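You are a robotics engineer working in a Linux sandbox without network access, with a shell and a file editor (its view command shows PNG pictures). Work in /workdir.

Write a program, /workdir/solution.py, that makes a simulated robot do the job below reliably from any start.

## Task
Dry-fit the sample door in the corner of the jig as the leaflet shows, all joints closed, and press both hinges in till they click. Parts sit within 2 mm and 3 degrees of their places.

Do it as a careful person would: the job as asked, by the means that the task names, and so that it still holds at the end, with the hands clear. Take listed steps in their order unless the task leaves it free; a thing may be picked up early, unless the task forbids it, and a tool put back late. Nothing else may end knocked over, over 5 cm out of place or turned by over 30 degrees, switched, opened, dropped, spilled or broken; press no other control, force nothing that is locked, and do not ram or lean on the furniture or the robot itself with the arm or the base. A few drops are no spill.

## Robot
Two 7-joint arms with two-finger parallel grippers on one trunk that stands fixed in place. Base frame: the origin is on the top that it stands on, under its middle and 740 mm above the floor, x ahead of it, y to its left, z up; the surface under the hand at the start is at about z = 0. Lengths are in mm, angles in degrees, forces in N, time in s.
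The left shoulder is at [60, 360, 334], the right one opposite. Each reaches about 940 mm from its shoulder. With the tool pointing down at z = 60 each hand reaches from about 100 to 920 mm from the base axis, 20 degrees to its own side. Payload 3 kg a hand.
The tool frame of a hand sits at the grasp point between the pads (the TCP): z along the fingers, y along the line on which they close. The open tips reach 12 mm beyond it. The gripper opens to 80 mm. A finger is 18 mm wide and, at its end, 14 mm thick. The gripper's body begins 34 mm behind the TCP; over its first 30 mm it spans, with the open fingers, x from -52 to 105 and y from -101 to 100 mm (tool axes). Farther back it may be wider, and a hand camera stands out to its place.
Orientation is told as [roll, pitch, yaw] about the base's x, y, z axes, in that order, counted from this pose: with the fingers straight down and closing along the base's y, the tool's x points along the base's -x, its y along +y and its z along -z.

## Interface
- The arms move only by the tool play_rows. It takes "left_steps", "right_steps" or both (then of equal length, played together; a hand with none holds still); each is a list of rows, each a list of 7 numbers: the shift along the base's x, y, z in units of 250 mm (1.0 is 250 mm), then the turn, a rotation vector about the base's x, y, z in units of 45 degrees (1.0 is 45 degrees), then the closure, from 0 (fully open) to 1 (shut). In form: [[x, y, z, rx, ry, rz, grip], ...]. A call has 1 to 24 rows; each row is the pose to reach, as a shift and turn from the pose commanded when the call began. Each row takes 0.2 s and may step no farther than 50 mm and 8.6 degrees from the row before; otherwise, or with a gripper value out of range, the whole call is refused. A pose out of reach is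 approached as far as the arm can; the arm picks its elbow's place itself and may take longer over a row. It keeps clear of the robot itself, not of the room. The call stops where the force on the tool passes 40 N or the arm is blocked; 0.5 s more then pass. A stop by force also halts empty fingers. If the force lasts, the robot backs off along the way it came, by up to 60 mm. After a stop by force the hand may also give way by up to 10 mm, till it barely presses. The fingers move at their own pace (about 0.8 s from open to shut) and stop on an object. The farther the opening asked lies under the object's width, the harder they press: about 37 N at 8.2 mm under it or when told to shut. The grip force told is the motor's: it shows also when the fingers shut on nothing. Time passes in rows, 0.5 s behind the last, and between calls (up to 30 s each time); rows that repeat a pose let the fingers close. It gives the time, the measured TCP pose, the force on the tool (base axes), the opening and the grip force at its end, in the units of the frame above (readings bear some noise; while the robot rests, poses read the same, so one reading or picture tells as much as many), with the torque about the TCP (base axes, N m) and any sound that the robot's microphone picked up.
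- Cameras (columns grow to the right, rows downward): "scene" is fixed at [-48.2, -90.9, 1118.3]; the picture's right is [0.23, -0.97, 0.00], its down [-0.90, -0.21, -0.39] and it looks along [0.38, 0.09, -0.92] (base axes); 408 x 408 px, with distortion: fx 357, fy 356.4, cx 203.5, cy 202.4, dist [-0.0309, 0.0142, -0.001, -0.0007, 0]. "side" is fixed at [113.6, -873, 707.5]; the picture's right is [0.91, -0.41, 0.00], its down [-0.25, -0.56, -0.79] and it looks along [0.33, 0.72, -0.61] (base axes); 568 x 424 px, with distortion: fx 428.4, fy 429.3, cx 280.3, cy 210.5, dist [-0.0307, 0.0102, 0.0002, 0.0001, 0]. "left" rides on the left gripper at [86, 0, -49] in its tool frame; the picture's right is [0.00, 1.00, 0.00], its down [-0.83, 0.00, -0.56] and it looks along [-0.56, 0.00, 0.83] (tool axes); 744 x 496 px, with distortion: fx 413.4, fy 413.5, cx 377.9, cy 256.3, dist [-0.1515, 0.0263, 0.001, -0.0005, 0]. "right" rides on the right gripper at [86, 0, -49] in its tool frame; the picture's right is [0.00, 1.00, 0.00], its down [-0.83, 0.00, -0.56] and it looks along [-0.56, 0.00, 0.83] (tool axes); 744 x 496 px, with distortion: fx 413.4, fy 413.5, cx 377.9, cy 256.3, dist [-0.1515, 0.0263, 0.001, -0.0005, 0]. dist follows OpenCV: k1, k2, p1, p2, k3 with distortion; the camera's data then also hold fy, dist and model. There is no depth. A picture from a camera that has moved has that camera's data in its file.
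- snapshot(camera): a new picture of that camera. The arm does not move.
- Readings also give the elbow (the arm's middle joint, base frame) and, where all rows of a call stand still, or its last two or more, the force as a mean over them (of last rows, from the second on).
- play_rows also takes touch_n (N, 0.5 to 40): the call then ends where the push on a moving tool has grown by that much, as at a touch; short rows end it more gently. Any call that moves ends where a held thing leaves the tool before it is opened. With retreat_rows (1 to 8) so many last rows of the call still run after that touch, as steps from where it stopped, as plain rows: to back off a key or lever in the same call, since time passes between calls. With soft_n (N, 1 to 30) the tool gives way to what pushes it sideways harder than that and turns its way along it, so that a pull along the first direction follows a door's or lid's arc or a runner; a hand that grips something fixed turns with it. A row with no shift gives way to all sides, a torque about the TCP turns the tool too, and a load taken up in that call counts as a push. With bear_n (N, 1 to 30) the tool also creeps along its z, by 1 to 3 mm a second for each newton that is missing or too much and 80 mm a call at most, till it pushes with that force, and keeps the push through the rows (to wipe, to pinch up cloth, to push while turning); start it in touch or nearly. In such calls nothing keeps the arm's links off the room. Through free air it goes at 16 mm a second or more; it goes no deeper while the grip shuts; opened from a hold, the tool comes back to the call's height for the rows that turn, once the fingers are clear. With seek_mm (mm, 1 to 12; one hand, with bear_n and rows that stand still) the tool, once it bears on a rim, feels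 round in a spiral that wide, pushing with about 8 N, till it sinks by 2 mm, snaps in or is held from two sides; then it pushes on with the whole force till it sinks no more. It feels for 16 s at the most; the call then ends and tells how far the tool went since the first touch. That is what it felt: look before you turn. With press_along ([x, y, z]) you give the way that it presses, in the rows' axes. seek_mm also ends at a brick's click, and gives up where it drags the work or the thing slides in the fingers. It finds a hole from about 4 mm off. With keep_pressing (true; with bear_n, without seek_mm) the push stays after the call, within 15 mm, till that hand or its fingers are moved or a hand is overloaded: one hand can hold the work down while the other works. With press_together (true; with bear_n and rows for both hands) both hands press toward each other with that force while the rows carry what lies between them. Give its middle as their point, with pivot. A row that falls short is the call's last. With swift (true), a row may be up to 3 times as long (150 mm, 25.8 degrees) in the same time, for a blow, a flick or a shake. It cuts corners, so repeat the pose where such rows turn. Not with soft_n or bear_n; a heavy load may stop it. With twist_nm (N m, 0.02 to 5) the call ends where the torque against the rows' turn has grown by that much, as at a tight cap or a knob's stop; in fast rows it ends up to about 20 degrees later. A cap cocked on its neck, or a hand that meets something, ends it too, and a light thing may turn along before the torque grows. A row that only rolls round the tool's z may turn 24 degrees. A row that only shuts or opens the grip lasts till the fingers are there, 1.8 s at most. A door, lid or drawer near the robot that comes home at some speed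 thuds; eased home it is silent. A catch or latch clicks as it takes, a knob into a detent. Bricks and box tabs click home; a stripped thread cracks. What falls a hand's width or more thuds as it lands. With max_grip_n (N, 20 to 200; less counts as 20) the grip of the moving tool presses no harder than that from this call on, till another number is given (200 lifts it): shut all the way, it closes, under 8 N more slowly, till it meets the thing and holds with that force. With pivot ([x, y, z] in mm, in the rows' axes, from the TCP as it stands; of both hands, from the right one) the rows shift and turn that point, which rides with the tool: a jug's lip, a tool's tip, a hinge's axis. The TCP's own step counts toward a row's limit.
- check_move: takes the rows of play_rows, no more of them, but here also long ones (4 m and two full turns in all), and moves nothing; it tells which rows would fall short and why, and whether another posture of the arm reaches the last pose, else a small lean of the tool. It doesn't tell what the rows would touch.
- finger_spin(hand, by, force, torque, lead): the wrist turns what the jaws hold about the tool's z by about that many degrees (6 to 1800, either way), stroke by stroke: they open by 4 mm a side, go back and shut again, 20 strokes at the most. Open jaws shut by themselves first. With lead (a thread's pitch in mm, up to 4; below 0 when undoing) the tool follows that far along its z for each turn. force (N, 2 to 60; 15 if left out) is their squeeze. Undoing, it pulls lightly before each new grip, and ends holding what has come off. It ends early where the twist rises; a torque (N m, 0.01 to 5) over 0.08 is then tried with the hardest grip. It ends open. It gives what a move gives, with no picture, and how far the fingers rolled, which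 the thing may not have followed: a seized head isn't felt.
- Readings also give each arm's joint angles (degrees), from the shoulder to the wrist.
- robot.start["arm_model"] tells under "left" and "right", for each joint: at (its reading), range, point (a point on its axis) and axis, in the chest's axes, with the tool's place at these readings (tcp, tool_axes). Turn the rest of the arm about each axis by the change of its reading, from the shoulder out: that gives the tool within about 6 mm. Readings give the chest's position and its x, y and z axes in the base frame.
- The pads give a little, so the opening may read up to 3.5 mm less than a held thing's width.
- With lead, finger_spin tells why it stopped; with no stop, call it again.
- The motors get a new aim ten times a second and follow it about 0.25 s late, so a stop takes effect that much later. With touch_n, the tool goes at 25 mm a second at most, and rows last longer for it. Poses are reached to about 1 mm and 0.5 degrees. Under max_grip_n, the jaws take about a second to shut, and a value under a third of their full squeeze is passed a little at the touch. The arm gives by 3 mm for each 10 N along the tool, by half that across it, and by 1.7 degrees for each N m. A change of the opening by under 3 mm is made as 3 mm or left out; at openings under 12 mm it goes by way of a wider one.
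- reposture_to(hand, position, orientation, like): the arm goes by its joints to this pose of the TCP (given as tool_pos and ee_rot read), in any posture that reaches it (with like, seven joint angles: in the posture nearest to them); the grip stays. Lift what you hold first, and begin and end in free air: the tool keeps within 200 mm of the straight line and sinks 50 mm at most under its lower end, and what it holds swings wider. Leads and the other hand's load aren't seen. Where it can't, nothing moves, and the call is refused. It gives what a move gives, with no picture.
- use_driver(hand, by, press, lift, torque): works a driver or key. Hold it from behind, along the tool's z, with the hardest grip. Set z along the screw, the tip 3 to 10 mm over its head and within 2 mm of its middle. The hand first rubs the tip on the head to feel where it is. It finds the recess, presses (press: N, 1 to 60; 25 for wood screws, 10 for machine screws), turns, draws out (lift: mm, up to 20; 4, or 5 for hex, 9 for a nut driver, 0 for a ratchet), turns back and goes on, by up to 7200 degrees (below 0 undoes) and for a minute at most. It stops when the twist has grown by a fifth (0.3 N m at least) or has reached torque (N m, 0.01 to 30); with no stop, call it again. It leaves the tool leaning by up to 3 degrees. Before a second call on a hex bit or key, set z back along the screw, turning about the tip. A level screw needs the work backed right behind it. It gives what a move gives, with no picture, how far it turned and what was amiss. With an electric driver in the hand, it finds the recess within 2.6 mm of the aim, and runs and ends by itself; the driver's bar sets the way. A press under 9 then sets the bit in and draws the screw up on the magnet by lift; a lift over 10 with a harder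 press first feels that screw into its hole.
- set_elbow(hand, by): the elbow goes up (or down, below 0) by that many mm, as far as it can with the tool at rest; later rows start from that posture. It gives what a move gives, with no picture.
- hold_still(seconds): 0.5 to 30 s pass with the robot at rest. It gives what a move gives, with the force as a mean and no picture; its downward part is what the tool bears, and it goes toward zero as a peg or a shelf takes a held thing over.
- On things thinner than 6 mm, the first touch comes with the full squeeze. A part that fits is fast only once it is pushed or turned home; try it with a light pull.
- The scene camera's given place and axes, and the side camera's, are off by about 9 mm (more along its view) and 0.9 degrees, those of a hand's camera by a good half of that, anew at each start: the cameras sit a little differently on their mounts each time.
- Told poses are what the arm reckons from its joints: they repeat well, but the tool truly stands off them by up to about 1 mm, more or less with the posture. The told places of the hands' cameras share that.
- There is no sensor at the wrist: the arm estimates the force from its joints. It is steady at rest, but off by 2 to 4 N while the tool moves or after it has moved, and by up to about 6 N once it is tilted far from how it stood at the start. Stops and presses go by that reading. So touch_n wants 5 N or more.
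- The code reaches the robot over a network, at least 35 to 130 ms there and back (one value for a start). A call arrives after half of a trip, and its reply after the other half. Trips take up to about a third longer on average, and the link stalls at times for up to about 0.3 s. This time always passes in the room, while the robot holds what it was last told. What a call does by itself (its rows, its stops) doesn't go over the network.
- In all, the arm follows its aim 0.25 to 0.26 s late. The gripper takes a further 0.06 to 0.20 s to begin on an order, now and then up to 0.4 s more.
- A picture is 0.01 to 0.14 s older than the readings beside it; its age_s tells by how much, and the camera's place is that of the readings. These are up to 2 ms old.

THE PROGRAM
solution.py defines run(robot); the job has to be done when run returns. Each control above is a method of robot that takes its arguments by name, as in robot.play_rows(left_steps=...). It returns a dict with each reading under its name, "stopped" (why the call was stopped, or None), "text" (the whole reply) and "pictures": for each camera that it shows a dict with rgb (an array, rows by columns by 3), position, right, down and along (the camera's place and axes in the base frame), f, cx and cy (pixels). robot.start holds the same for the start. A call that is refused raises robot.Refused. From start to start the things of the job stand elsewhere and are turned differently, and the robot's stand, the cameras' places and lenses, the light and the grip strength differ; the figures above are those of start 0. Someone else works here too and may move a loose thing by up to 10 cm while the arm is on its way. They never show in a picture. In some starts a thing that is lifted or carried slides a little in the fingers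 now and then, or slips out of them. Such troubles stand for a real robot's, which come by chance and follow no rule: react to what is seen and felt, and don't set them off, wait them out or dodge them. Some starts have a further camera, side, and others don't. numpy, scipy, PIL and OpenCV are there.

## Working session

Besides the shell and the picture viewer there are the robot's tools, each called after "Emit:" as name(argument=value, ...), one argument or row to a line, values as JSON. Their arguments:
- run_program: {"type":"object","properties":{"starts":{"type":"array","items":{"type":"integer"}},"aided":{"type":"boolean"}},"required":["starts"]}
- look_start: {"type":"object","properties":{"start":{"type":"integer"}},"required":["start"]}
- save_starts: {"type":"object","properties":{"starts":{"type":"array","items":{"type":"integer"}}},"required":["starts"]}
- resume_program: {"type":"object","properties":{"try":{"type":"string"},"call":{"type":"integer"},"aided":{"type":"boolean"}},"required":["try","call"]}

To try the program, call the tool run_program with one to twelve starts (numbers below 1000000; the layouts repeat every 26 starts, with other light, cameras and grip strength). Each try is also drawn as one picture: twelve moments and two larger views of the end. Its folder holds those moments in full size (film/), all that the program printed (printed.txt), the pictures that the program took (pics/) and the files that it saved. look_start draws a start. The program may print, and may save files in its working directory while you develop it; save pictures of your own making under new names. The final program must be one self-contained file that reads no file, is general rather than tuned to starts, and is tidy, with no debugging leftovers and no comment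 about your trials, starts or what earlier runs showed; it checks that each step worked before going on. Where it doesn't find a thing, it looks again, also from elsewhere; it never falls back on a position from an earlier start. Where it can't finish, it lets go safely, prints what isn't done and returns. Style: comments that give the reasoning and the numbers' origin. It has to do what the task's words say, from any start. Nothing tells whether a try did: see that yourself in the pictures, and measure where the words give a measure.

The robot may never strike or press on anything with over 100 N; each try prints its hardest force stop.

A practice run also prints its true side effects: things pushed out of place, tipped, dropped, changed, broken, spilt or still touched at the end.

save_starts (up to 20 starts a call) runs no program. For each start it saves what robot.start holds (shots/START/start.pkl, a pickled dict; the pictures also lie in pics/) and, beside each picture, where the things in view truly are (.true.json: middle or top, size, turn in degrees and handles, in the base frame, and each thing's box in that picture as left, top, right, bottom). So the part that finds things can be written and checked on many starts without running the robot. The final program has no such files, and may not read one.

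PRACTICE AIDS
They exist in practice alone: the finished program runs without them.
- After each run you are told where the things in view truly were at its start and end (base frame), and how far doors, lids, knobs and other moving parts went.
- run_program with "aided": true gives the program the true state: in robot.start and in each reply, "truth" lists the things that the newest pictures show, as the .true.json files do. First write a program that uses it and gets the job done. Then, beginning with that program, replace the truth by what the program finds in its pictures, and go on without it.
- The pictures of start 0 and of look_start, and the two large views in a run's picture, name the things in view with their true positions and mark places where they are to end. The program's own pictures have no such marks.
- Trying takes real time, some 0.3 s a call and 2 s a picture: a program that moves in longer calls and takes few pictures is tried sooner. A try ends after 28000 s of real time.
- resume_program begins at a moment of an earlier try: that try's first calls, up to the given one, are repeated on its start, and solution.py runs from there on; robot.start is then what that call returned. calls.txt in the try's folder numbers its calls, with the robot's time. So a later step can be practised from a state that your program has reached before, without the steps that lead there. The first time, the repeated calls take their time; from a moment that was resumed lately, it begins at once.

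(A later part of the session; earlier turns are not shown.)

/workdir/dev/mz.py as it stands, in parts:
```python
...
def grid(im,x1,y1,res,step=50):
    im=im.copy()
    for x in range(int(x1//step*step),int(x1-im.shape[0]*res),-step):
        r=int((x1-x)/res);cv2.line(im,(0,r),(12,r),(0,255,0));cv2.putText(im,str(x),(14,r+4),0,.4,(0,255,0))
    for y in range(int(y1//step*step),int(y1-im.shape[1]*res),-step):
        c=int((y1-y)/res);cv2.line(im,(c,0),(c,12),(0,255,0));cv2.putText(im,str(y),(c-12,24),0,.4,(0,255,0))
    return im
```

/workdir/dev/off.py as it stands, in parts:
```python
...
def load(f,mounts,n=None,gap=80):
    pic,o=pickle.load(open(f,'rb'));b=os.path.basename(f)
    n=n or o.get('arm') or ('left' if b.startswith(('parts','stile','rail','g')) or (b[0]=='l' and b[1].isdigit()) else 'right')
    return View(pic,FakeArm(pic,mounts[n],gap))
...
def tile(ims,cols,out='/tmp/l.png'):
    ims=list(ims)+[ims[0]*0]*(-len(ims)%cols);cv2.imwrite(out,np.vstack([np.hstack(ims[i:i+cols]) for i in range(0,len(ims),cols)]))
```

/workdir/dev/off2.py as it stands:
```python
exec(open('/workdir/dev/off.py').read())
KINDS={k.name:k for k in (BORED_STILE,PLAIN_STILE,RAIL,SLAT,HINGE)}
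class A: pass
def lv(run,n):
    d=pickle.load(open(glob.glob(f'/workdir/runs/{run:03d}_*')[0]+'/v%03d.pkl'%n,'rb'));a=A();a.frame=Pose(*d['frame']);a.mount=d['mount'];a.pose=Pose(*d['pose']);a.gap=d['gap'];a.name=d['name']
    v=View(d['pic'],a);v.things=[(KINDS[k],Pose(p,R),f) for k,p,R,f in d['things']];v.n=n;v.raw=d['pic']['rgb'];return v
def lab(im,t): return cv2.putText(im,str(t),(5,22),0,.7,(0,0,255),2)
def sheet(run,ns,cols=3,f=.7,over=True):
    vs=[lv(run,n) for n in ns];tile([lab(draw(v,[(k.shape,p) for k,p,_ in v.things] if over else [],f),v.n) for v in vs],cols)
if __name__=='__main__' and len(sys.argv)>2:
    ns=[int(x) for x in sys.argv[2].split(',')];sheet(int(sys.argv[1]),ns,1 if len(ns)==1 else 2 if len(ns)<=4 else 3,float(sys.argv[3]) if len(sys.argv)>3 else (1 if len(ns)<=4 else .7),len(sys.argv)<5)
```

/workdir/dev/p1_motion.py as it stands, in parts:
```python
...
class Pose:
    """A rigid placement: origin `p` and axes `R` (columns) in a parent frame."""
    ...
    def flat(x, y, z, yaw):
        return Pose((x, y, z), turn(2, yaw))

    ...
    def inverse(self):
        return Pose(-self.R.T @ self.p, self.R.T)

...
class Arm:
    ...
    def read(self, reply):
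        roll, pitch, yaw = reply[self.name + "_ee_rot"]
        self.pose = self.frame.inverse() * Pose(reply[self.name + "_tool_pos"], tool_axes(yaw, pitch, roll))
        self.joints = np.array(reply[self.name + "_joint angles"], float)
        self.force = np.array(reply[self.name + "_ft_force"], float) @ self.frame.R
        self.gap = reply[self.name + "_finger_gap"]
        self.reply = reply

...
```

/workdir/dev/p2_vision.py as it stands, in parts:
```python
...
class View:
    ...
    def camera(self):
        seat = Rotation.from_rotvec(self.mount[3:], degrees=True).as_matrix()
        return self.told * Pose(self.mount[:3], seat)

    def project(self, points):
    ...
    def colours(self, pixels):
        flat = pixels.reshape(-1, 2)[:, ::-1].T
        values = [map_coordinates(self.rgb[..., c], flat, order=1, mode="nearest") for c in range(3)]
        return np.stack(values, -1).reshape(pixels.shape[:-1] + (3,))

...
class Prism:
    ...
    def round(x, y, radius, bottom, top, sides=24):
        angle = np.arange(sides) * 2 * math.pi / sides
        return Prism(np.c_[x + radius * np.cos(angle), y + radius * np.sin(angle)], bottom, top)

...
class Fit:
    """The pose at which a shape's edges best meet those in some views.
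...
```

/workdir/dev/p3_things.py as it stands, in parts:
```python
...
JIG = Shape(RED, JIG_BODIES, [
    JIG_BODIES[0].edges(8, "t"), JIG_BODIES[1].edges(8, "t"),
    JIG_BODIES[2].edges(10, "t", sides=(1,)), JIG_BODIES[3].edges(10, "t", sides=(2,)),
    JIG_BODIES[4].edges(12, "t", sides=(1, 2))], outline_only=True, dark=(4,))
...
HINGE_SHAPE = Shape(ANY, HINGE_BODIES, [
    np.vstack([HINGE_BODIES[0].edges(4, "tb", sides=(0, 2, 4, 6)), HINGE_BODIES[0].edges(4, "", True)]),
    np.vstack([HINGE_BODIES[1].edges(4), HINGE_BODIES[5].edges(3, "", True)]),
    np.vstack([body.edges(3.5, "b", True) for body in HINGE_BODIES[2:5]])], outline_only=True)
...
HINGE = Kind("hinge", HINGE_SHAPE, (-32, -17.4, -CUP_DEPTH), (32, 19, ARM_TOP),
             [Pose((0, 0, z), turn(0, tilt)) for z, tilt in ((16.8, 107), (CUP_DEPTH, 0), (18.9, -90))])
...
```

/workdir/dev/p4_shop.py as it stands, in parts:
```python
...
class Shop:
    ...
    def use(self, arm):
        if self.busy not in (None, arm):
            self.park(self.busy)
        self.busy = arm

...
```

```bash
cd /workdir; grep -v -E '^  move' runs/012_start0/printed.txt | cut -c1-160 | head -16;  python3 dev/off2.py 12 1,2,3 1 x
```

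```text
  start r t686 aim [ 11.   61.3 100.5] d [0. 0. 0.] F [ 0.3 -0.2  0.9] gap 18.1 J [46, 27, -2, 118, 0, 34, 44]  
  dz6 r t687 aim [11.  61.3 94.5] d [-0.5  0.4  0. ] F [-0.2  0.5  1.2] gap 18.1 J [46, 28, -2, 118, 0, 34, 44]  
      [0.13, -0.66, 1.28] ['stopped', 'text', 'time', 'pictures'] []
  dz10 r t689 aim [11.  61.3 90.5] d [-0.5  0.4  0.2] F [-1.   0.3  1.5] gap 18.1 J [46, 28, -2, 118, 0, 33, 44]  
      [1.02, -0.49, 1.43] ['stopped', 'text', 'time', 'pictures'] []
  dz12 r t690 aim [11.  61.3 88.5] d [-0.8  0.5  1. ] F [-1.3 -0.2  4.4] gap 18.1 J [45, 29, -2, 118, 1, 33, 44]  
      [1.23, -0.23, 4.23] ['stopped', 'text', 'time', 'pictures'] []
  dz13 r t691 aim [11.  61.3 87.5] d [-0.9  0.1  2. ] F [-0.6  1.1  6.8] gap 18.1 J [46, 29, -2, 118, 0, 33, 44]  
      [0.87, -0.77, 6.84] ['stopped', 'text', 'time', 'pictures'] []
  dz14 r t692 aim [11.  61.3 86.5] d [-1.1  0.1  2.9] F [-0.6  1.7  8.4] gap 18.1 J [46, 29, -2, 118, 0, 33, 44]  
      [0.3, -1.89, 8.57] ['stopped', 'text', 'time', 'pictures'] []
  dz15 r t694 aim [11.  61.3 85.5] d [-1.1  0.1  3.9] F [-0.4  1.9  8.6] gap 18.1 J [46, 29, -2, 118, 0, 33, 44]  
      [0.45, -1.88, 8.58] ['stopped', 'text', 'time', 'pictures'] []
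  dz16 r t695 aim [11.  61.3 84.5] d [-1.   0.2  4.8] F [-1.6  1.8 10.3] gap 18.1 J [46, 29, -2, 118, 0, 33, 44]  
      [1.64, -1.67, 10.29] ['stopped', 'text', 'time', 'pictures'] []
  dz17 r t696 aim [11.  61.3 83.5] d [-1.3  0.2  5.6] F [-0.5  2.7 12.7] gap 18.1 J [46, 29, -2, 118, 0, 33, 44]  
```

View /tmp/l.png

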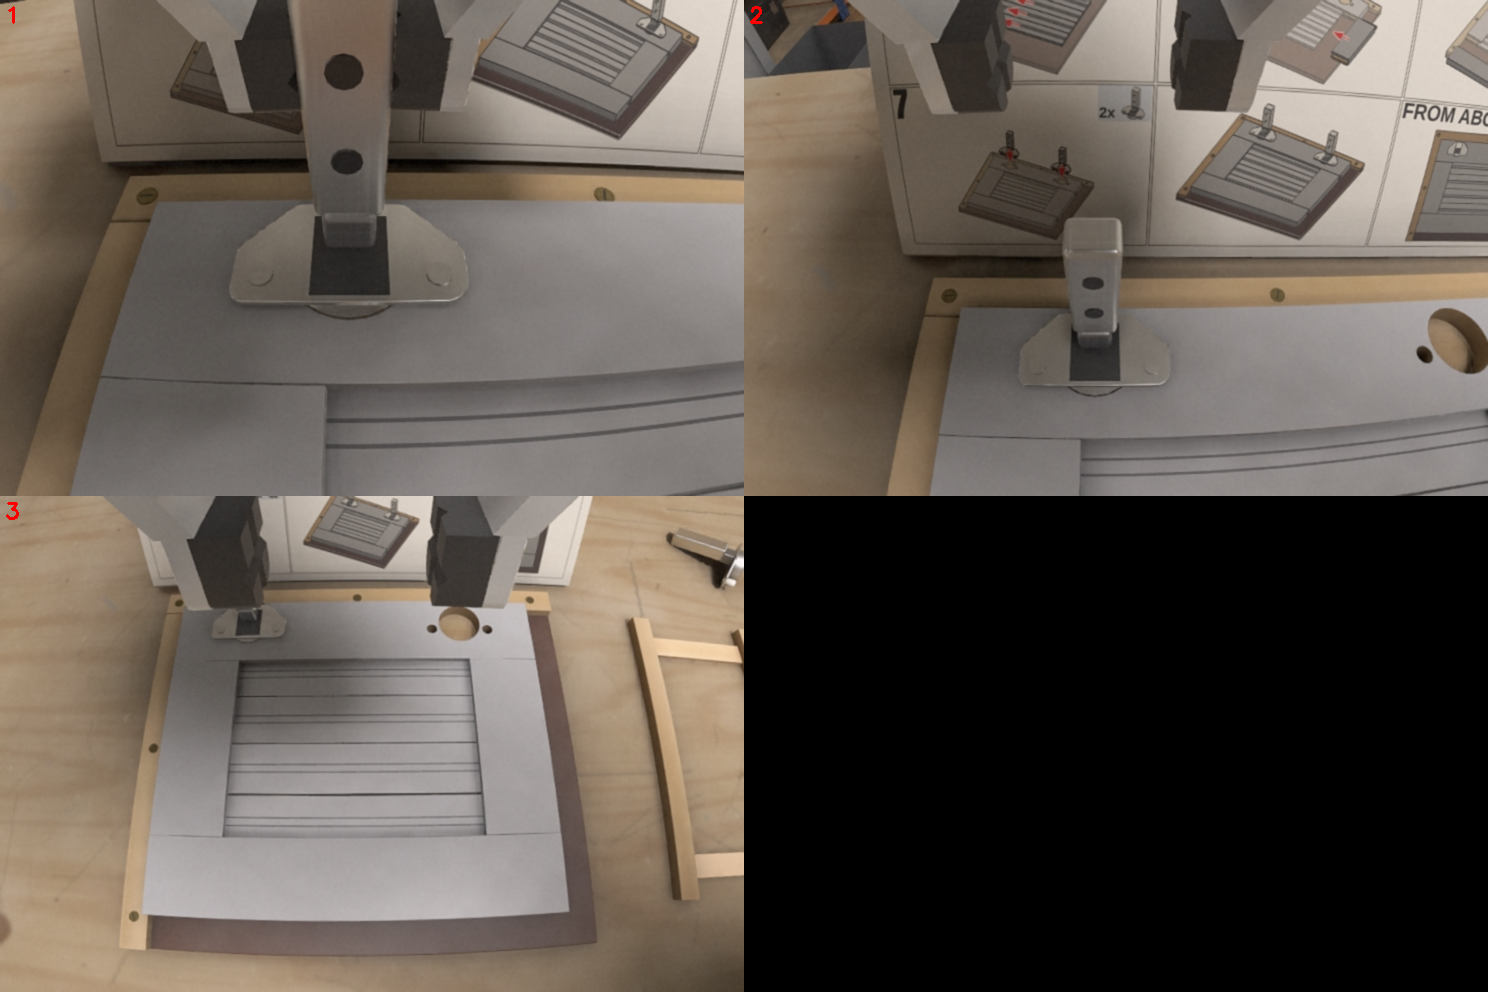

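```bash
cd /workdir; ls shots/0 shots/0/pics 2>/dev/null | head -20; python3 - <<'EOF'
import json,glob
f=sorted(glob.glob('/workdir/shots/0/**/*scene*.true.json',recursive=True));print(f)
d=json.load(open(f[0]));
print(type(d), d.keys() if isinstance(d,dict) else len(d))
for t in (d if isinstance(d,list) else d.get('things',d)):
    print(json.dumps(t)[:330])
EOF
cat /tmp/state.py | head -c 900; for r in 009 010; do tail -5 runs/${r}_start0/printed.txt | cut -c1-300; done
```

```text
shots/0:
pics
start.pkl

shots/0/pics:
000_left.json
000_left.png
000_left.true.json
000_right.json
000_right.png
000_right.true.json
000_scene.json
000_scene.png
000_scene.true.json
000_side.json
000_side.png
000_side.true.json
['/workdir/shots/0/pics/000_scene.true.json']
<class 'dict'> dict_keys(['time_s', 'things'])
{"name": "bored stile", "centre": [335.0, 184.0, 10.0], "size": [305.0, 57.0, 19.0], "yaw": -1.0, "tilt": 0, "foot_top_z": [0.0, 19.0], "box": [128, 166, 173, 255]}
{"name": "door rail", "centre": [240.0, 395.0, 10.0], "size": [161.0, 57.0, 19.0], "yaw": -6.0, "tilt": 0, "foot_top_z": [0.0, 19.0], "box": [63, 197, 100, 245]}
{"name": "door rail", "centre": [460.0, 382.0, 10.0], "size": [161.0, 57.0, 19.0], "yaw": 0.0, "tilt": 0, "foot_top_z": [0.0, 19.0], "box": [92, 143, 122, 186]}
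{"name": "plain stile", "centre": [380.0, 303.0, 10.0], "size": [305.0, 57.0, 19.0], "yaw": 0.0, "tilt": 0, "foot_top_z": [0.0, 19.0], "box": [98, 148, 144, 234]}
{"name": "beaded slat", "centre": [265.0, -380.0, 15.0], "size": [209.0, 40.0, 6.0], "yaw": -92.0, "tilt": 0, "foot_top_z": [12.0, 18.0], "box": [285, 251, 354, 282]}
{"name": "beaded slat", "centre": [335.0, -385.0, 15.0], "size": [209.0, 40.0, 6.0], "yaw": -93.0, "tilt": 0, "foot_top_z": [12.0, 18.0], "box": [290, 231, 357, 260]}
{"name": "beaded slat", "centre": [405.0, -386.0, 15.0], "size": [209.0, 40.0, 6.0], "yaw": -92.0, "tilt": 0, "foot_top_z": [12.0, 18.0], "box": [293, 212, 359, 239]}
{"name": "beaded slat", "centre": [475.0, -391.0, 15.0], "size": [209.0, 40.0, 6.0], "yaw": -93.0, "tilt": 0, "foot_top_z": [12.0, 18.0], "box": [298, 193, 362, 220]}
{"name": "cup hinge", "centre": [623.0, -334.0, 9.0], "size": [64.0, 36.0, 83.0], "yaw": -67.0, "tilt": 107, "foot_top_z": [-20.0, 38.0], "box": [306, 152, 324, 177]}
{"name": "cup hinge", "centre": [601.0, -446.0, 9.0], "size": [64.0, 36.0, 83.0], "yaw": 142.0, "tilt": 107, "foot_top_z": [-20.0, 38.0], "box": [338, 167, 363, 190]}
{"name": "leaflet", "centre": [642.0, -49.0, 133.0], "size": [420.0, 193.0, 265.0], "yaw": -90.0, "tilt": 0, "foot_top_z": [0.0, 265.0], "box": [175, 74, 320, 181]}
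{"name": "slat rest", "centre": [370.0, -384.0, 6.0], "size": [148.0, 264.0, 12.0], "yaw": -93.0, "tilt": 0, "foot_top_z": [0.0, 12.0], "box": [294, 194, 351, 282]}
{"name": "toe kick clip", "centre": [495.0, -621.0, 14.0], "size": [42.0, 46.0, 28.0], "yaw": -96.0, "tilt": 0, "foot_top_z": [0.0, 28.0], "box": [390, 208, 407, 225]}
{"name": "leg mount", "centre": [387.0, -622.0, 28.0], "size": [84.0, 48.0, 40.0], "yaw": 0.0, "tilt": 0, "foot_top_z": [8.0, 48.0]}
{"name": "toe kick clip", "centre": [496.0, -702.0, 14.0], "size": [42.0, 46.0, 28.0], "yaw": -82.0, "tilt": 0, "foot_top_z": [0.0, 28.0]}
{"name": "leg mount", "centre": [387.0, -702.0, 28.0], "size": [84.0, 48.0, 40.0], "yaw": 0.0, "tilt": 0, "foot_top_z": [8.0, 48.0]}
STATE= {'arms': {'left': ([500.04954638869026, 110.83092918383262, 0.0], [[-0.9999950071180433, 0.003160021991117845, 0.0], [-0.0031600219911178448, -0.9999950071180435, 0.0], [0.0, 0.0, 0.9999999999999999]], [6.594361084228581, 0.3909563155950904, 10.204998536113205, 0.3323013849924795, 0.5715117738280374, -0.4908728070839482]), 'right': ([500.92777956646114, 109.17758374795554, 0.0], [[-0.9999981659830304, -0.0019152103214210904, 0.0], [0.001915210321421089, -0.9999981659830306, 0.0], [0.0, 0.0, 0.9999999999999997]], [-2.4748687827274876, 5.625956560089443, 12.58834827160894, -0.36314640227560335, -0.6363814513970119, 0.4538412147990771])}, 'busy': 'right', 'am': {'left': {'range': [[-164.0, 164.0], [-99.0, 99.0], [-164.0, 164.0], [6.0, 174.0], [-164.0, 164.0], [-33.0, 179.0], [-209.0, 119.0]]}, 'right': {'range': [[-164.0, 164.0], [-99.0, 99.0], [-164.0, 164.0], [6.0, 174.0], [-164.0,right_ee_rot: [-0.2, 0.0, 0.0]
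right_ft_force: [-1.9, -0.6, 2.7]
right_
  TROUBLE the slat could not be fitted
END the slat could not be fitted
t577 slat offset [-0.38, -0.86, 0.0] yaw -0.16 tilt 0.0 [2.1 0.6]
  move r t583 aim [184.9 152.2  29.1] d [-0.3 -0.2 -0.8] F [-0.3  0.7  1.5] gap 50.2 J [50, 20, 1, 152, -2, 8, 53]  
  move r t585 aim [179.1 152.2  29.1] d [-0.3  0.  -0.6] F [1.  0.4 0.4] gap 50.2 J [49, 20, 1, 152, -2, 9, 52]  
  TROUBLE the slat could not be fitted
END the slat could not be fitted
```

View /workdir/runs/012_start0/film.png

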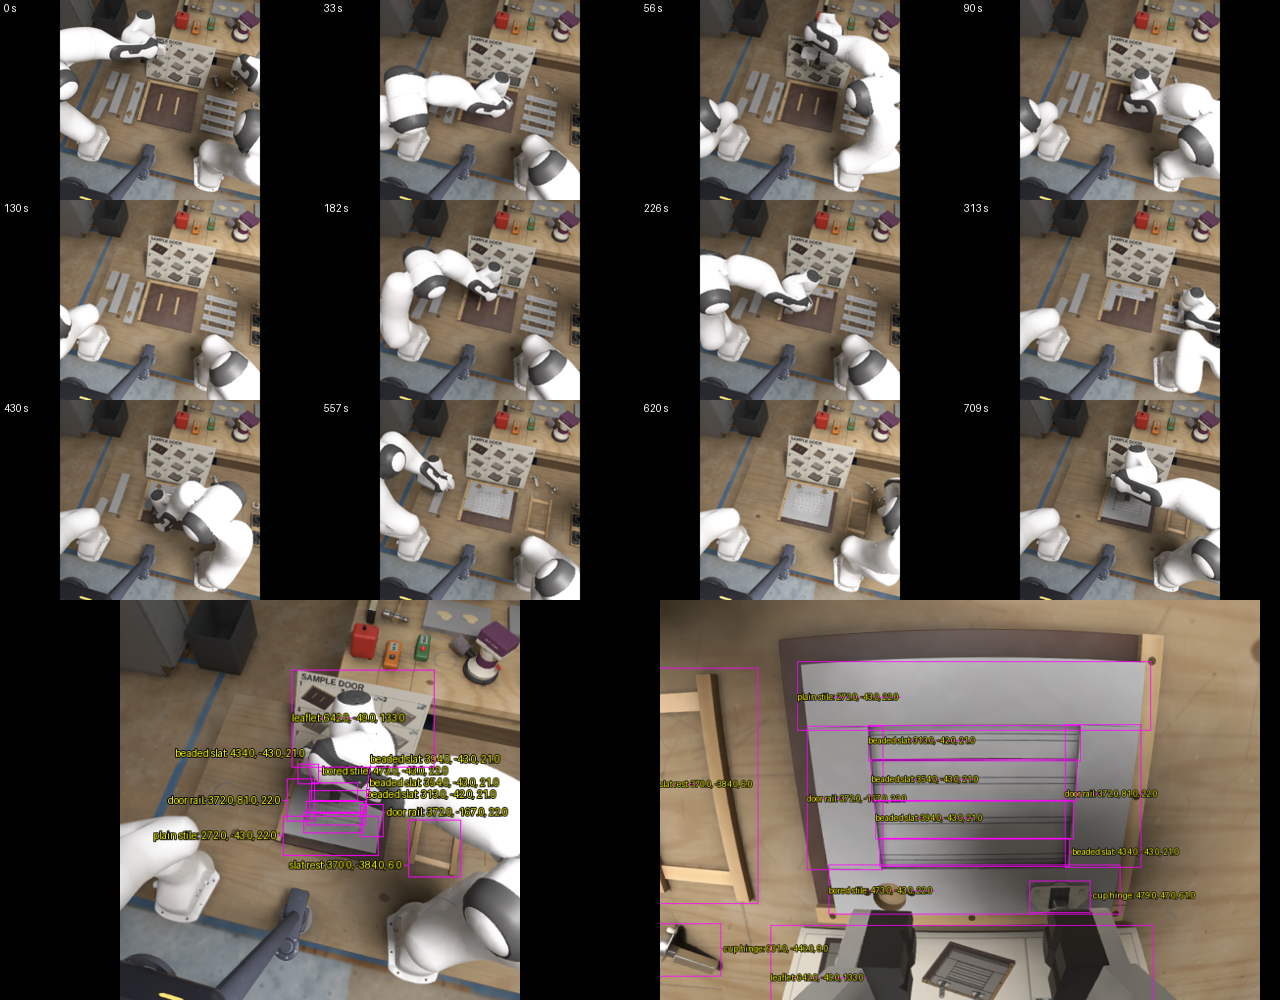

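```bash
cd /workdir; cat > /tmp/a.py <<'EOF'
exec(open('/workdir/dev/off2.py').read())
def prof(v,z,a0,a1,bs,axis=0):
    a=np.arange(a0,a1,.1)
    pts=np.array([[(x,b,z) if axis==0 else (b,x,z) for x in a] for b in bs])
    return a,v.colours(v.project(pts))[...,2].mean(0)
for run,n in ((12,3),(11,62),(11,63),(11,64),(11,57),(11,58),(11,52),(11,51)):
    v=lv(run,n)
    covers=[(p,k.body) for k,p,f in v.things if f]
    f=Fit(JIG,Pose.flat(0,0,0,0),[v],(2,2,0,0,0,.5),covers,(4,3,2,2))
    print(run,n,v.arm.name,'cam',v.camera.p,'anchor',f.pose.p,round(f.pose.yaw,2),round(f.share,2),round(f.slack,2))
    if f.share>.6: v.told=f.pose.inverse()*v.told
    out=[]
    for c in (88.5,128.5,168.5):
        a,p=prof(v,24.6,c-4,c+4,range(100,200,4));out.append((a[p.argmin()].round(1),(np.median(p)-p.min()).round()))
    print('  seams',out)
    out=[]
    for c in (0,57,200,257):
        a,p=prof(v,31,c-3,c+3,range(100,200,4));g=np.abs(np.gradient(p));out.append((a[g.argmax()].round(1),(g.max()*10).round()))
    print('  edges',out)
EOF
python3 /tmp/a.py
```

```text
12 3 right cam [223.94 159.64 330.4 ] anchor [0.2  0.52 0.  ] -0.0 1.0 0.42
  seams [(np.float64(87.0), np.float32(24.0)), (np.float64(127.2), np.float32(36.0)), (np.float64(167.5), np.float32(85.0))]
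  edges [(np.float64(-0.3), np.float32(15.0)), (np.float64(56.6), np.float32(20.0)), (np.float64(200.2), np.float32(18.0)), (np.float64(256.8), np.float32(72.0))]
11 62 left cam [221.05 156.88 249.95] anchor [ 0.   -0.19  0.  ] 0.05 0.33 63.25
  seams [(np.float64(86.5), np.float32(28.0)), (np.float64(126.8), np.float32(49.0)), (np.float64(167.3), np.float32(115.0))]
  edges [(np.float64(0.1), np.float32(0.0)), (np.float64(58.4), np.float32(0.0)), (np.float64(200.6), np.float32(1.0)), (np.float64(258.5), np.float32(0.0))]
11 63 left cam [199.78 148.81 249.41] anchor [-0.41  0.27  0.  ] -0.02 1.0 0.41
  seams [(np.float64(86.9), np.float32(38.0)), (np.float64(127.0), np.float32(59.0)), (np.float64(167.6), np.float32(119.0))]
  edges [(np.float64(-0.8), np.float32(0.0)), (np.float64(59.4), np.float32(4.0)), (np.float64(200.0), np.float32(72.0)), (np.float64(256.7), np.float32(84.0))]
11 64 right cam [-120.03  448.53  178.83] anchor [0. 0. 0.] 0.0 0.0 63.25
  seams [(np.float64(84.5), np.float32(0.0)), (np.float64(124.5), np.float32(0.0)), (np.float64(164.5), np.float32(0.0))]
  edges [(np.float64(0.0), np.float32(1.0)), (np.float64(54.0), np.float32(0.0)), (np.float64(197.0), np.float32(0.0)), (np.float64(254.0), np.float32(0.0))]
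11 57 right cam [128.84 235.58 248.57] anchor [-0.15 -0.08  0.  ] 0.04 1.0 0.41
  seams [(np.float64(87.1), np.float32(48.0)), (np.float64(127.4), np.float32(52.0)), (np.float64(168.1), np.float32(67.0))]
  edges [(np.float64(-0.6), np.float32(25.0)), (np.float64(56.6), np.float32(32.0)), (np.float64(199.6), np.float32(1.0)), (np.float64(259.9), np.float32(5.0))]
11 58 left cam [ 126.91 -270.91  249.33] anchor [0. 0. 0.] 0.0 0.0 63.25
  seams [(np.float64(84.5), np.float32(2.0)), (np.float64(129.1), np.float32(2.0)), (np.float64(164.5), np.float32(4.0))]
  edges [(np.float64(-1.3), np.float32(2.0)), (np.float64(59.9), np.float32(2.0)), (np.float64(201.4), np.float32(1.0)), (np.float64(259.9), np.float32(2.0))]
11 52 left cam [ 187.38 -288.76  248.93] anchor [0. 0. 0.] 0.0 0.0 63.25
  seams [(np.float64(84.5), np.float32(0.0)), (np.float64(132.4), np.float32(1.0)), (np.float64(164.5), np.float32(4.0))]
  edges [(np.float64(-3.0), np.float32(0.0)), (np.float64(54.0), np.float32(0.0)), (np.float64(200.9), np.float32(2.0)), (np.float64(256.9), np.float32(0.0))]
11 51 right cam [166.79 157.05 248.55] anchor [0.12 0.46 0.  ] 0.01 0.78 0.36
  seams [(np.float64(86.8), np.float32(48.0)), (np.float64(126.9), np.float32(64.0)), (np.float64(167.7), np.float32(134.0))]
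  edges [(np.float64(-1.1), np.float32(0.0)), (np.float64(56.2), np.float32(28.0)), (np.float64(202.9), np.float32(1.0)), (np.float64(256.1), np.float32(1.0))]
```

```bash
cd /workdir; cat > /tmp/a.py <<'EOF'
exec(open('/workdir/dev/off2.py').read())
import matplotlib; matplotlib.use('Agg'); import matplotlib.pyplot as plt
def prof(v,z,a0,a1,bs,axis=0):
    a=np.arange(a0,a1,.1)
    pts=np.array([[(x,b,z) if axis==0 else (b,x,z) for x in a] for b in bs])
    return a,v.colours(v.project(pts))[...,2].mean(0)
plt.figure(figsize=(15,8))
for i,n in enumerate((35,36,40,41,45,46,50,51,57,63)):
    v=lv(11,n)
    covers=[(p,k.body) for k,p,f in v.things]
    f=Fit(JIG,Pose.flat(0,0,0,0),[v],(2,2,0,0,0,.5),covers,(4,3,2,2))
    print(n,v.arm.name,'cam',v.camera.p,'anchor',f.pose.p,round(f.pose.yaw,2),round(f.share,2),round(f.slack,2))
    if f.share>.6: v.told=f.pose.inverse()*v.told
    a,p=prof(v,24.6,50,235,range(120,190,4));plt.plot(a,p+i*100,label=str(n))
plt.xticks(range(48,236,10));plt.grid();plt.legend();plt.tight_layout();plt.savefig('/tmp/l.png')
EOF
python3 /tmp/a.py
```

```text
Traceback (most recent call last):
  File "/tmp/a.py", line 2, in <module>
    import matplotlib; matplotlib.use('Agg'); import matplotlib.pyplot as plt
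    ^^^^^^^^^^^^^^^^^
ModuleNotFoundError: No module named 'matplotlib'
```

```bash
cd /workdir; cat > /tmp/a.py <<'EOF'
exec(open('/workdir/dev/off2.py').read())
def prof(v,z,a0,a1,bs,axis=0):
    a=np.arange(a0,a1,.1)
    pts=np.array([[(x,b,z) if axis==0 else (b,x,z) for x in a] for b in bs])
    return a,v.colours(v.project(pts))[...,2].mean(0)
im=np.full((900,1500,3),255,np.uint8)
for x in range(48,236,10):
    cv2.line(im,(int((x-50)*8),0),(int((x-50)*8),900),(200,200,200) if (x-8)%40 else (0,0,255));cv2.putText(im,str(x),(int((x-50)*8),15),0,.5,(0,0,0))
for i,n in enumerate((35,36,40,41,45,46,50,51,57,63)):
    v=lv(11,n)
    covers=[(p,k.body) for k,p,f in v.things]
    f=Fit(JIG,Pose.flat(0,0,0,0),[v],(2,2,0,0,0,.5),covers,(4,3,2,2))
    print(n,v.arm.name,'cam',v.camera.p,'anchor',f.pose.p,round(f.pose.yaw,2),round(f.share,2),round(f.slack,2))
    if f.share>.6: v.told=f.pose.inverse()*v.told
    a,p=prof(v,24.6,50,235,range(120,190,4))
    cv2.polylines(im,[np.c_[(a-50)*8,110+i*85-p*.45].astype(np.int32)],False,(0,0,0));cv2.putText(im,str(n),(5,100+i*85),0,.6,(255,0,0))
cv2.imwrite('/tmp/l.png',im)
EOF
python3 /tmp/a.py
```

```text
35 right cam [100.75 156.46 248.43] anchor [-0.09  0.19  0.  ] 0.03 0.98 0.4
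36 right cam [ 82.09 156.72 248.25] anchor [-0.47 -0.16  0.  ] 0.03 0.98 0.5
40 right cam [122.25 156.91 248.63] anchor [-0.25  0.37  0.  ] 0.02 1.0 0.44
41 right cam [110.53 157.42 248.92] anchor [-0.22  0.12  0.  ] 0.0 1.0 0.44
45 right cam [150.4  157.26 248.15] anchor [-0.08  0.36  0.  ] 0.0 1.0 0.33
46 right cam [138.23 157.79 248.43] anchor [-0.12  0.29  0.  ] 0.05 0.98 0.44
50 right cam [178.97 157.27 248.26] anchor [0.09 0.35 0.  ] 0.03 1.0 0.35
51 right cam [166.79 157.05 248.55] anchor [0.17 0.46 0.  ] 0.0 1.0 0.36
57 right cam [128.84 235.58 248.57] anchor [-0.15 -0.08  0.  ] 0.04 1.0 0.41
63 left cam [199.78 148.81 249.41] anchor [-0.41  0.27  0.  ] -0.02 1.0 0.41
```

View /tmp/l.png

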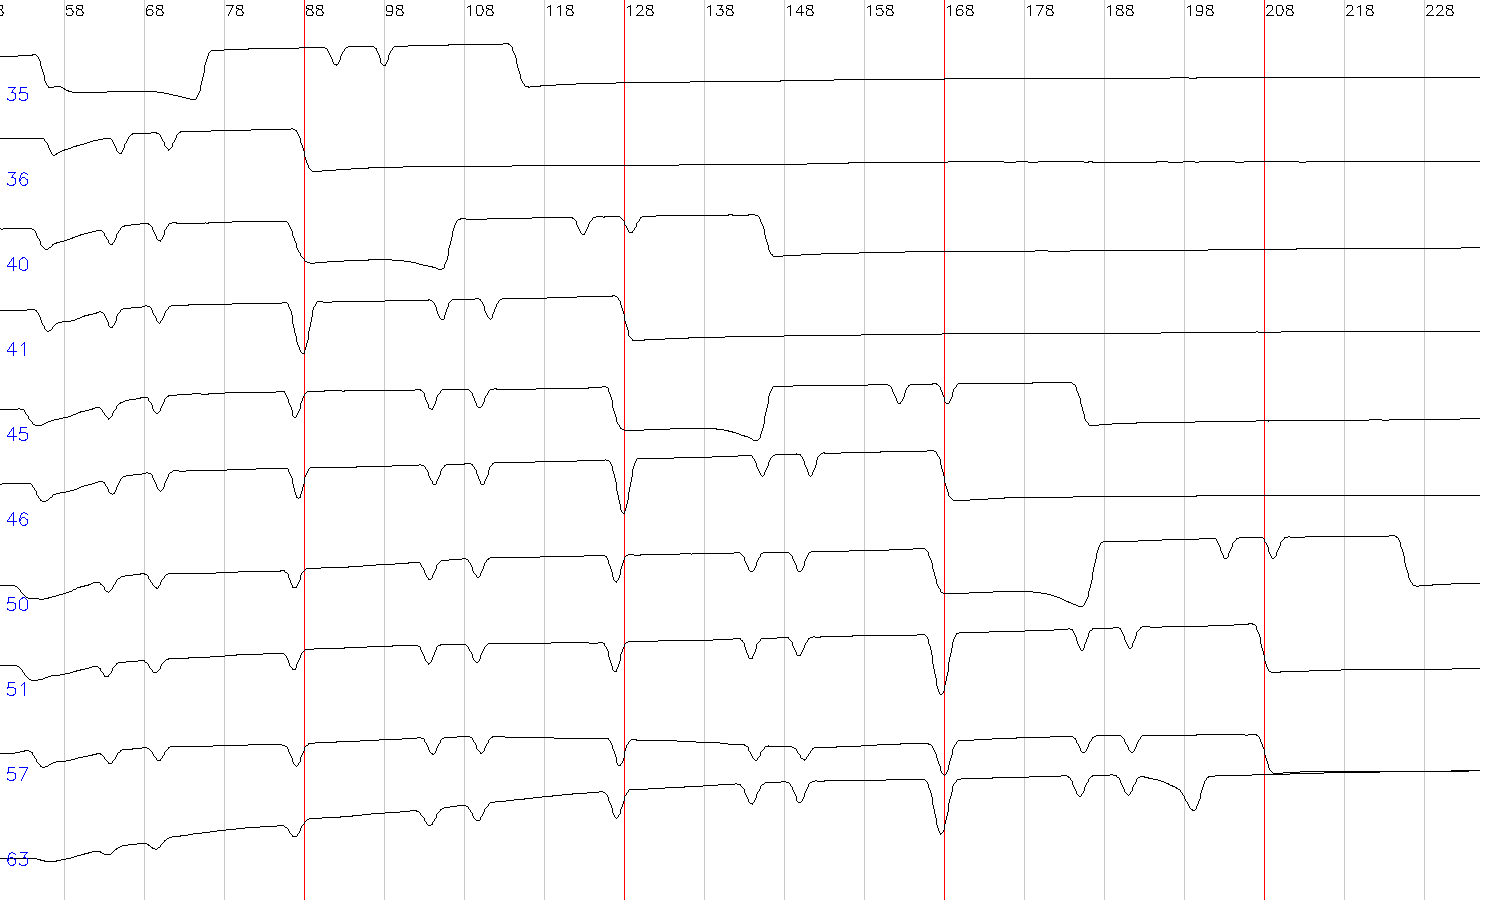

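```bash
cd /workdir; ls pics | head -50 | tr '\n' ' '; for r in runs/003* runs/004* runs/005*; do echo; echo $r; ls $r | tr '\n' ' ' | cut -c1-600; done
```

```text
runs/003_start23
pics 

runs/004_start0
calls.txt film film.png h1.pkl h1.png h2.pkl h2.png jig.pkl jig.png leaf.pkl leaf.png leaf00.pkl leaf00.png leaf01.pkl leaf01.png leaf02.pkl leaf02.png leaf10.pkl leaf10.png leaf11.pkl leaf11.png leaf12.pkl leaf12.png leaf20.pkl leaf20.png leaf21.pkl leaf21.png leaf22.pkl leaf22.png parts.pkl parts.png pics printed.txt rail.pkl rail.png slats.pkl slats.png solution.py stile.pkl stile.png 

runs/005_start0
calls.txt film film.png g0.pkl g0.png g1.pkl g1.png g2.pkl g2.png g3.pkl g3.png g4.pkl g4.png g5.pkl g5.png l26.pkl l26.png l27.pkl l27.png l28.pkl l28.png l29.pkl l29.png l30.pkl l30.png l31.pkl l31.png l32.pkl l32.png l33.pkl l33.png l34.pkl l34.png l35.pkl l35.png l36.pkl l36.png pics printed.txt r00.pkl r00.png r01.pkl r01.png r02.pkl r02.png r03.pkl r03.png r04.pkl r04.png r05.pkl r05.png r06.pkl r06.png r07.pkl r07.png r08.pkl r08.png r09.pkl r09.png r10.pkl r10.png r11.pkl r11.png r12.pkl r12.png r13.pkl r13.png r14.pkl r14.png r15.pkl r15.png r16.pkl r16.png r17.pkl r17.png r18.pkl r18
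```

```bash
cd /workdir; python3 - <<'EOF'
import cv2,numpy as np
ims=[cv2.imread(f'runs/004_start0/leaf{k}.png') for k in ('20','21','22')]
print([i.shape for i in ims])
cv2.imwrite('/tmp/l.png',np.hstack([cv2.resize(i,(620,413),interpolation=cv2.INTER_AREA) for i in ims]))
EOF
```

```text
[(496, 744, 3), (496, 744, 3), (496, 744, 3)]
```

View /tmp/l.png

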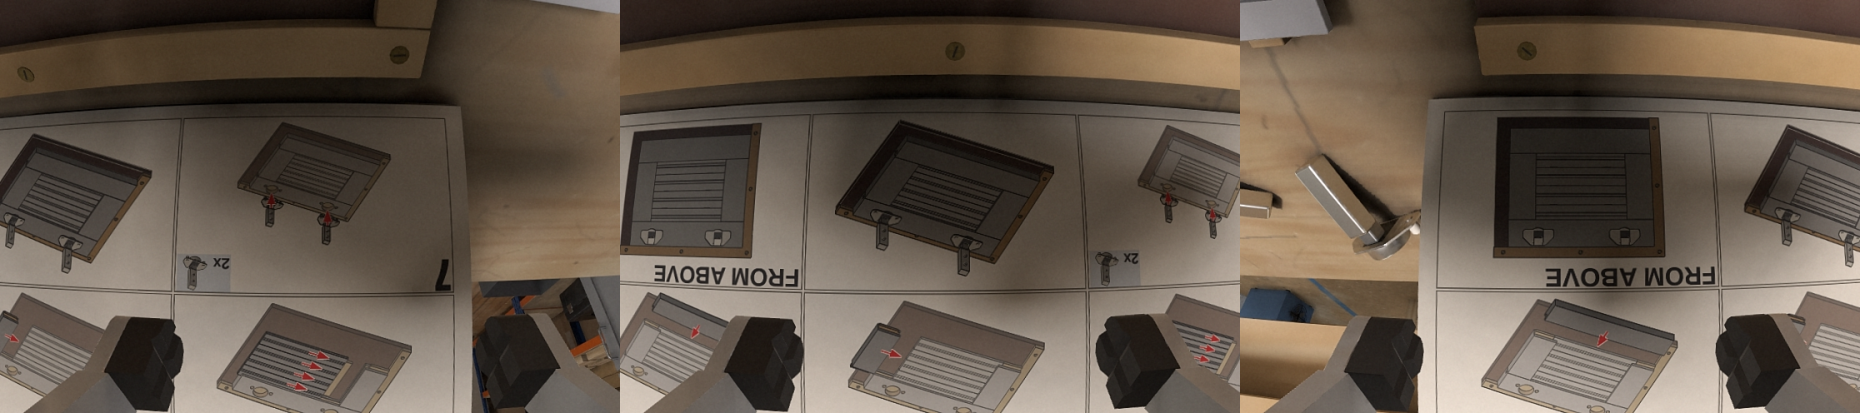

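```bash
cd /workdir; cat > /tmp/a.py <<'EOF'
exec(open('/workdir/dev/off2.py').read())
pic,o=pickle.load(open('runs/004_start0/leaf22.pkl','rb'))
K=np.array([[pic['f'],0,pic['cx']],[0,pic['fy'],pic['cy']],[0,0,1]]);S=6
K2=K.copy();K2[0,0]*=S;K2[1,1]*=S;K2[0,2]=(K[0,2]-290)*S;K2[1,2]=(K[1,2]-130)*S
m=cv2.initUndistortRectifyMap(K,np.array(pic['dist']),None,K2,(240*S,190*S),cv2.CV_32FC1)
im=cv2.remap(np.asarray(pic['rgb']),*m,cv2.INTER_CUBIC)
cv2.imwrite('/tmp/l.png',cv2.resize(np.clip(im[...,::-1]*2.5,0,255).astype(np.uint8),None,fx=.7,fy=.7))
for x0 in (520,640,760):
    p=im[:,x0:x0+100].mean((1,2));p=cv2.GaussianBlur(p[:,None],(0,0),2)[:,0]
    d=np.gradient(np.gradient(p));k=[i for i in range(2,len(p)-2) if d[i]>d[i-1] and d[i]>=d[i+1] and d[i]>.08]
    print([(round(i+.5*(d[i-1]-d[i+1])/(d[i-1]-2*d[i]+d[i+1]),1).item(),round(d[i],2).item()) for i in k])
EOF
python3 /tmp/a.py
```

```text
[(1.6, 0.92), (14.0, 0.11), (31.1, 0.1), (53.3, 0.55), (57.1, 0.51), (131.0, 0.47), (150.8, 0.08), (319.9, 0.51), (345.7, 0.71), (364.8, 0.84), (383.4, 0.11), (424.4, 0.88), (438.0, 0.16), (460.4, 0.18), (478.3, 1.16), (497.5, 0.85), (538.9, 0.13), (552.6, 0.71), (613.4, 0.65), (634.8, 0.84), (648.8, 0.13), (692.2, 0.63), (708.7, 0.09), (749.8, 0.72), (772.0, 0.55), (800.6, 0.61), (817.3, 0.1), (997.3, 0.81), (1015.2, 0.1), (1055.5, 0.1), (1073.9, 1.99), (1093.8, 0.15)]
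[(1.5, 0.87), (13.8, 0.1), (30.8, 0.08), (57.0, 0.54), (130.8, 0.42), (150.2, 0.1), (320.2, 0.53), (345.4, 0.74), (364.6, 0.81), (383.1, 0.1), (424.4, 0.95), (437.7, 0.1), (460.2, 0.23), (478.1, 1.16), (497.3, 0.79), (552.4, 0.65), (613.8, 0.66), (634.5, 0.8), (648.8, 0.16), (677.1, 0.08), (692.9, 0.55), (749.7, 0.76), (772.2, 0.61), (800.4, 0.58), (997.1, 0.89), (1026.6, 0.13), (1048.6, 0.11), (1074.0, 1.74), (1093.9, 0.12)]
[(12.5, 0.13), (56.1, 0.74), (130.5, 0.28), (149.5, 0.11), (320.1, 0.78), (345.0, 0.85), (364.2, 0.91), (382.7, 0.15), (423.8, 0.91), (437.2, 0.12), (459.7, 0.19), (477.8, 1.08), (497.1, 0.8), (538.4, 0.12), (552.8, 0.55), (570.1, 0.11), (592.8, 0.11), (614.8, 0.74), (634.4, 0.89), (648.7, 0.13), (677.0, 0.13), (691.2, 0.63), (749.5, 0.71), (771.4, 0.55), (800.3, 0.57), (997.1, 0.95), (1015.5, 0.11), (1056.2, 0.09), (1074.1, 1.42), (1094.5, 0.13)]
```

View /tmp/l.png

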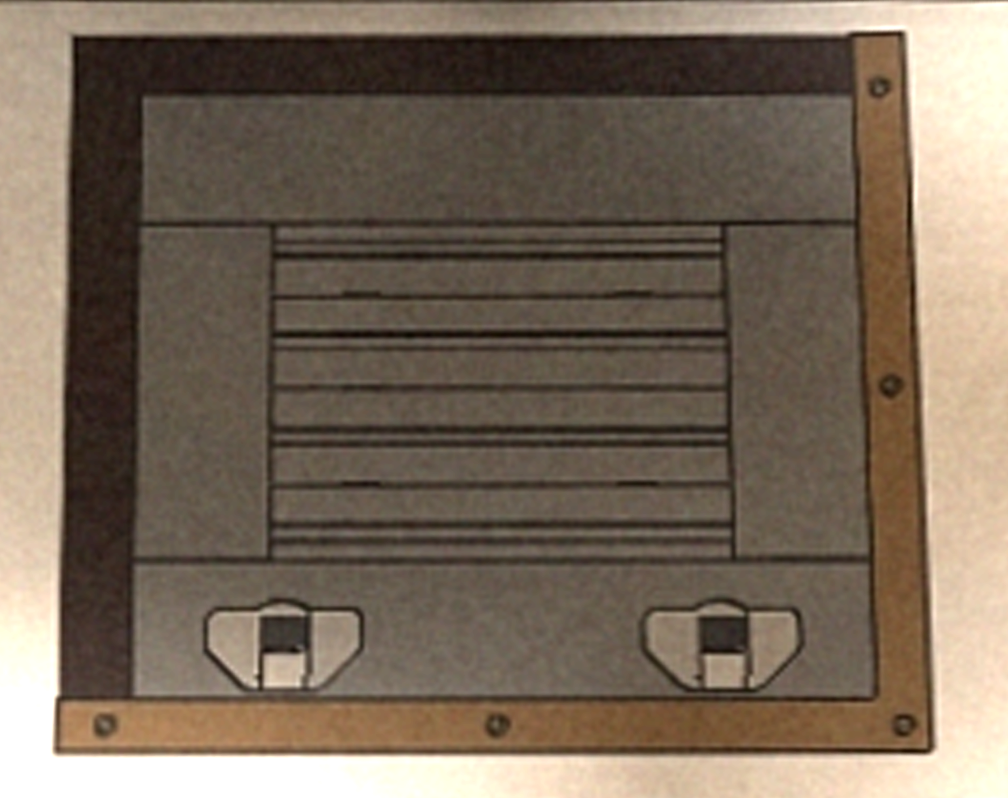

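```bash
cd /workdir; sed -n '/^t597/,/^before/p' runs/011_start0/printed.txt | cut -c1-130 | grep -E 'measure|hinge'; cat > /tmp/a.py <<'EOF'
exec(open('/workdir/dev/off2.py').read())
ims=[]
for run,n in ((11,64),(11,67),(11,68),(11,70),(11,71),(12,2)):
    v=lv(run,n);hs=[p for k,p,f in v.things if k is HINGE]
    p=min(hs,key=lambda p:np.linalg.norm(p.p-v.camera.p))
    f=Fit(HINGE_SHAPE,p,[v]);print(n,f.pose.p,round(f.pose.yaw,1),round(f.share,2),round(f.worst,2),np.bincount(HINGE_SHAPE.group,f.hits),np.bincount(HINGE_SHAPE.group,f.shown))
    F=3
    im=cv2.resize(np.clip(255*(v.rgb/255)**.8,0,255).astype(np.uint8),None,fx=F,fy=F,interpolation=cv2.INTER_CUBIC)
    k=np.flatnonzero(f.shown);px=v.project(f.pose(HINGE_SHAPE.points[k]))
    for (x,y),h in zip(px,f.hits[k]): cv2.circle(im,(int((x+.5)*F),int((y+.5)*F)),2,(0,255,0) if h else (255,0,0),-1)
    c=((px.max(0)+px.min(0))/2*F).astype(int);r=290
    im=np.pad(im,((r,r),(r,r),(0,0)))[c[1]:c[1]+2*r,c[0]:c[0]+2*r]
    ims.append(lab(np.ascontiguousarray(cv2.resize(im,(480,480),interpolation=cv2.INTER_AREA)[::-1,::-1,::-1]),n))
tile(ims,3)
EOF
python3 /tmp/a.py
```

```text
  fit measure [64] [-149.1  432.3   16.8] y113.3 t107.0 moved [-0.6  0.8  0. ] s0.70 w0.64 k0.19 
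  fit measure [64] [-149.2  432.3   17.1] y113.3 t107.5 moved [-0.  -0.   0.3] s0.74 w0.71 k1.05 
t605 hinge [-149.1  432.3   16.8] y113.3 t107.0 seat [22.5 62.5 31. ] y90.0 t0.0
  fit measure [65] [-148.3  432.8   16.8] y113.1 t107.0 moved [0.8 0.5 0. ] s0.73 w0.59 k0.19 
  fit measure [65] [-148.4  432.6   17.8] y113.2 t107.7 moved [-0.  -0.2  1. ] s0.82 w0.70 k0.81 
  fit measure [67] [128.1 207.4  41.2] y-0.3 t107.0 moved [0.1 1.4 0. ] s0.63 w0.50 k0.19 
  fit measure [67] [128.1 207.3  41.6] y-0.3 t107.7 moved [-0.  -0.1  0.4] s0.61 w0.55 k0.77 
t634 hinge [128.1 207.4  41.2] y-0.3 t107.0 seat [22.5 62.5 31. ] y90.0 t0.0
  fit measure [68] [127.7 207.4  41.2] y-0.2 t107.0 moved [-0.4 -0.   0. ] s0.63 w0.55 k0.21 
  fit measure [68] [127.6 207.4  41.8] y-0.1 t107.8 moved [-0.1 -0.   0.5] s0.71 w0.50 k0.98 
  fit measure [70] [150.7  25.1  42.5] y179.7 t0.0 moved [0.7 0.1 0. ] s0.75 w0.62 k0.22 
  fit measure [70] [150.7  25.1  43. ] y179.7 t1.4 moved [ 0.  -0.   0.5] s0.89 w0.87 k0.82 
t668 hinge [150.7  25.1  42.5] y179.7 t0.0 seat [22.5 62.5 31. ] y90.0 t0.0
  fit measure [71] [151.   24.6  42.5] y179.6 t0.0 moved [ 0.3 -0.5  0. ] s0.83 w0.82 k0.27 
  fit measure [71] [150.8  25.4  44.7] y179.4 t0.8 moved [-0.1  0.7  2.2] s0.89 w0.50 k0.99 
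64 [-149.13  432.27   16.8 ] 113.3 0.7 0.64 [26. 23. 32.] [38. 36. 42.]
67 [127.84 207.64  41.24] -0.2 0.63 0.5 [27. 29. 21.] [38. 42. 42.]
68 [127.68 207.43  41.24] -0.2 0.63 0.55 [22. 28. 23.] [38. 36. 42.]
70 [150.81  25.12  42.5 ] 179.7 0.71 0.33 [20. 34.  2.] [34. 39.  6.]
71 [150.96  24.64  42.5 ] 179.6 0.82 0.5 [36. 36.  3.] [42. 44.  6.]
2 [150.96  24.63  42.5 ] 179.6 0.0 0.0 [0. 0. 0.] [0. 0. 0.]Traceback (most recent call last):
  File "/tmp/a.py", line 11, in <module>
    c=((px.max(0)+px.min(0))/2*F).astype(int);r=290
        ~~~~~~^^^
    return umr_maximum(a, axis, None, out, keepdims, initial, where)
ValueError: zero-size array to reduction operation maximum which has no identity
```

View /tmp/l.png

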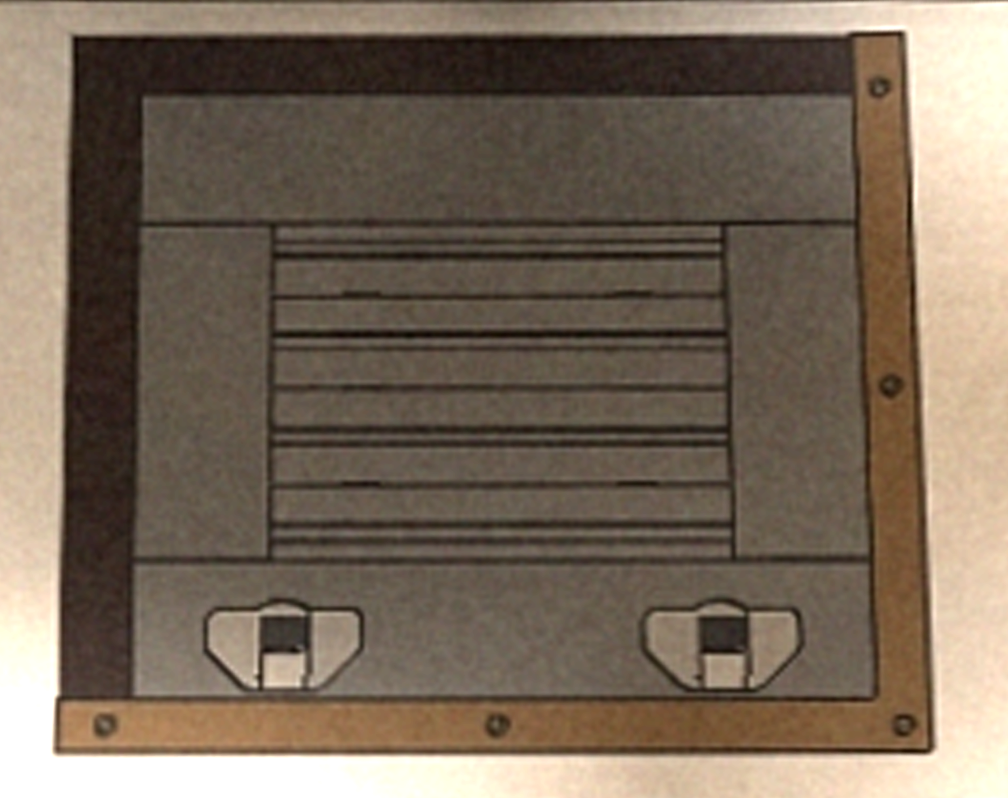

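```bash
cd /workdir; sed -i 's/(11,71),(12,2))/(11,71),(11,72))/; s/    f=Fit(HINGE_SHAPE,p,\[v\]);/    if n==72: p=Pose.flat(23.5,62.2,58.8,90)\n    f=Fit(HINGE_SHAPE,p,[v]);/' /tmp/a.py; python3 /tmp/a.py
```

```text
64 [-149.13  432.27   16.8 ] 113.3 0.7 0.64 [26. 23. 32.] [38. 36. 42.]
67 [127.84 207.64  41.24] -0.2 0.63 0.5 [27. 29. 21.] [38. 42. 42.]
68 [127.68 207.43  41.24] -0.2 0.63 0.55 [22. 28. 23.] [38. 36. 42.]
70 [150.81  25.12  42.5 ] 179.7 0.71 0.33 [20. 34.  2.] [34. 39.  6.]
71 [150.96  24.64  42.5 ] 179.6 0.82 0.5 [36. 36.  3.] [42. 44.  6.]
72 [23.55 62.17 58.8 ] 89.4 0.64 0.44 [ 7. 29. 13.] [16. 44. 16.]
```

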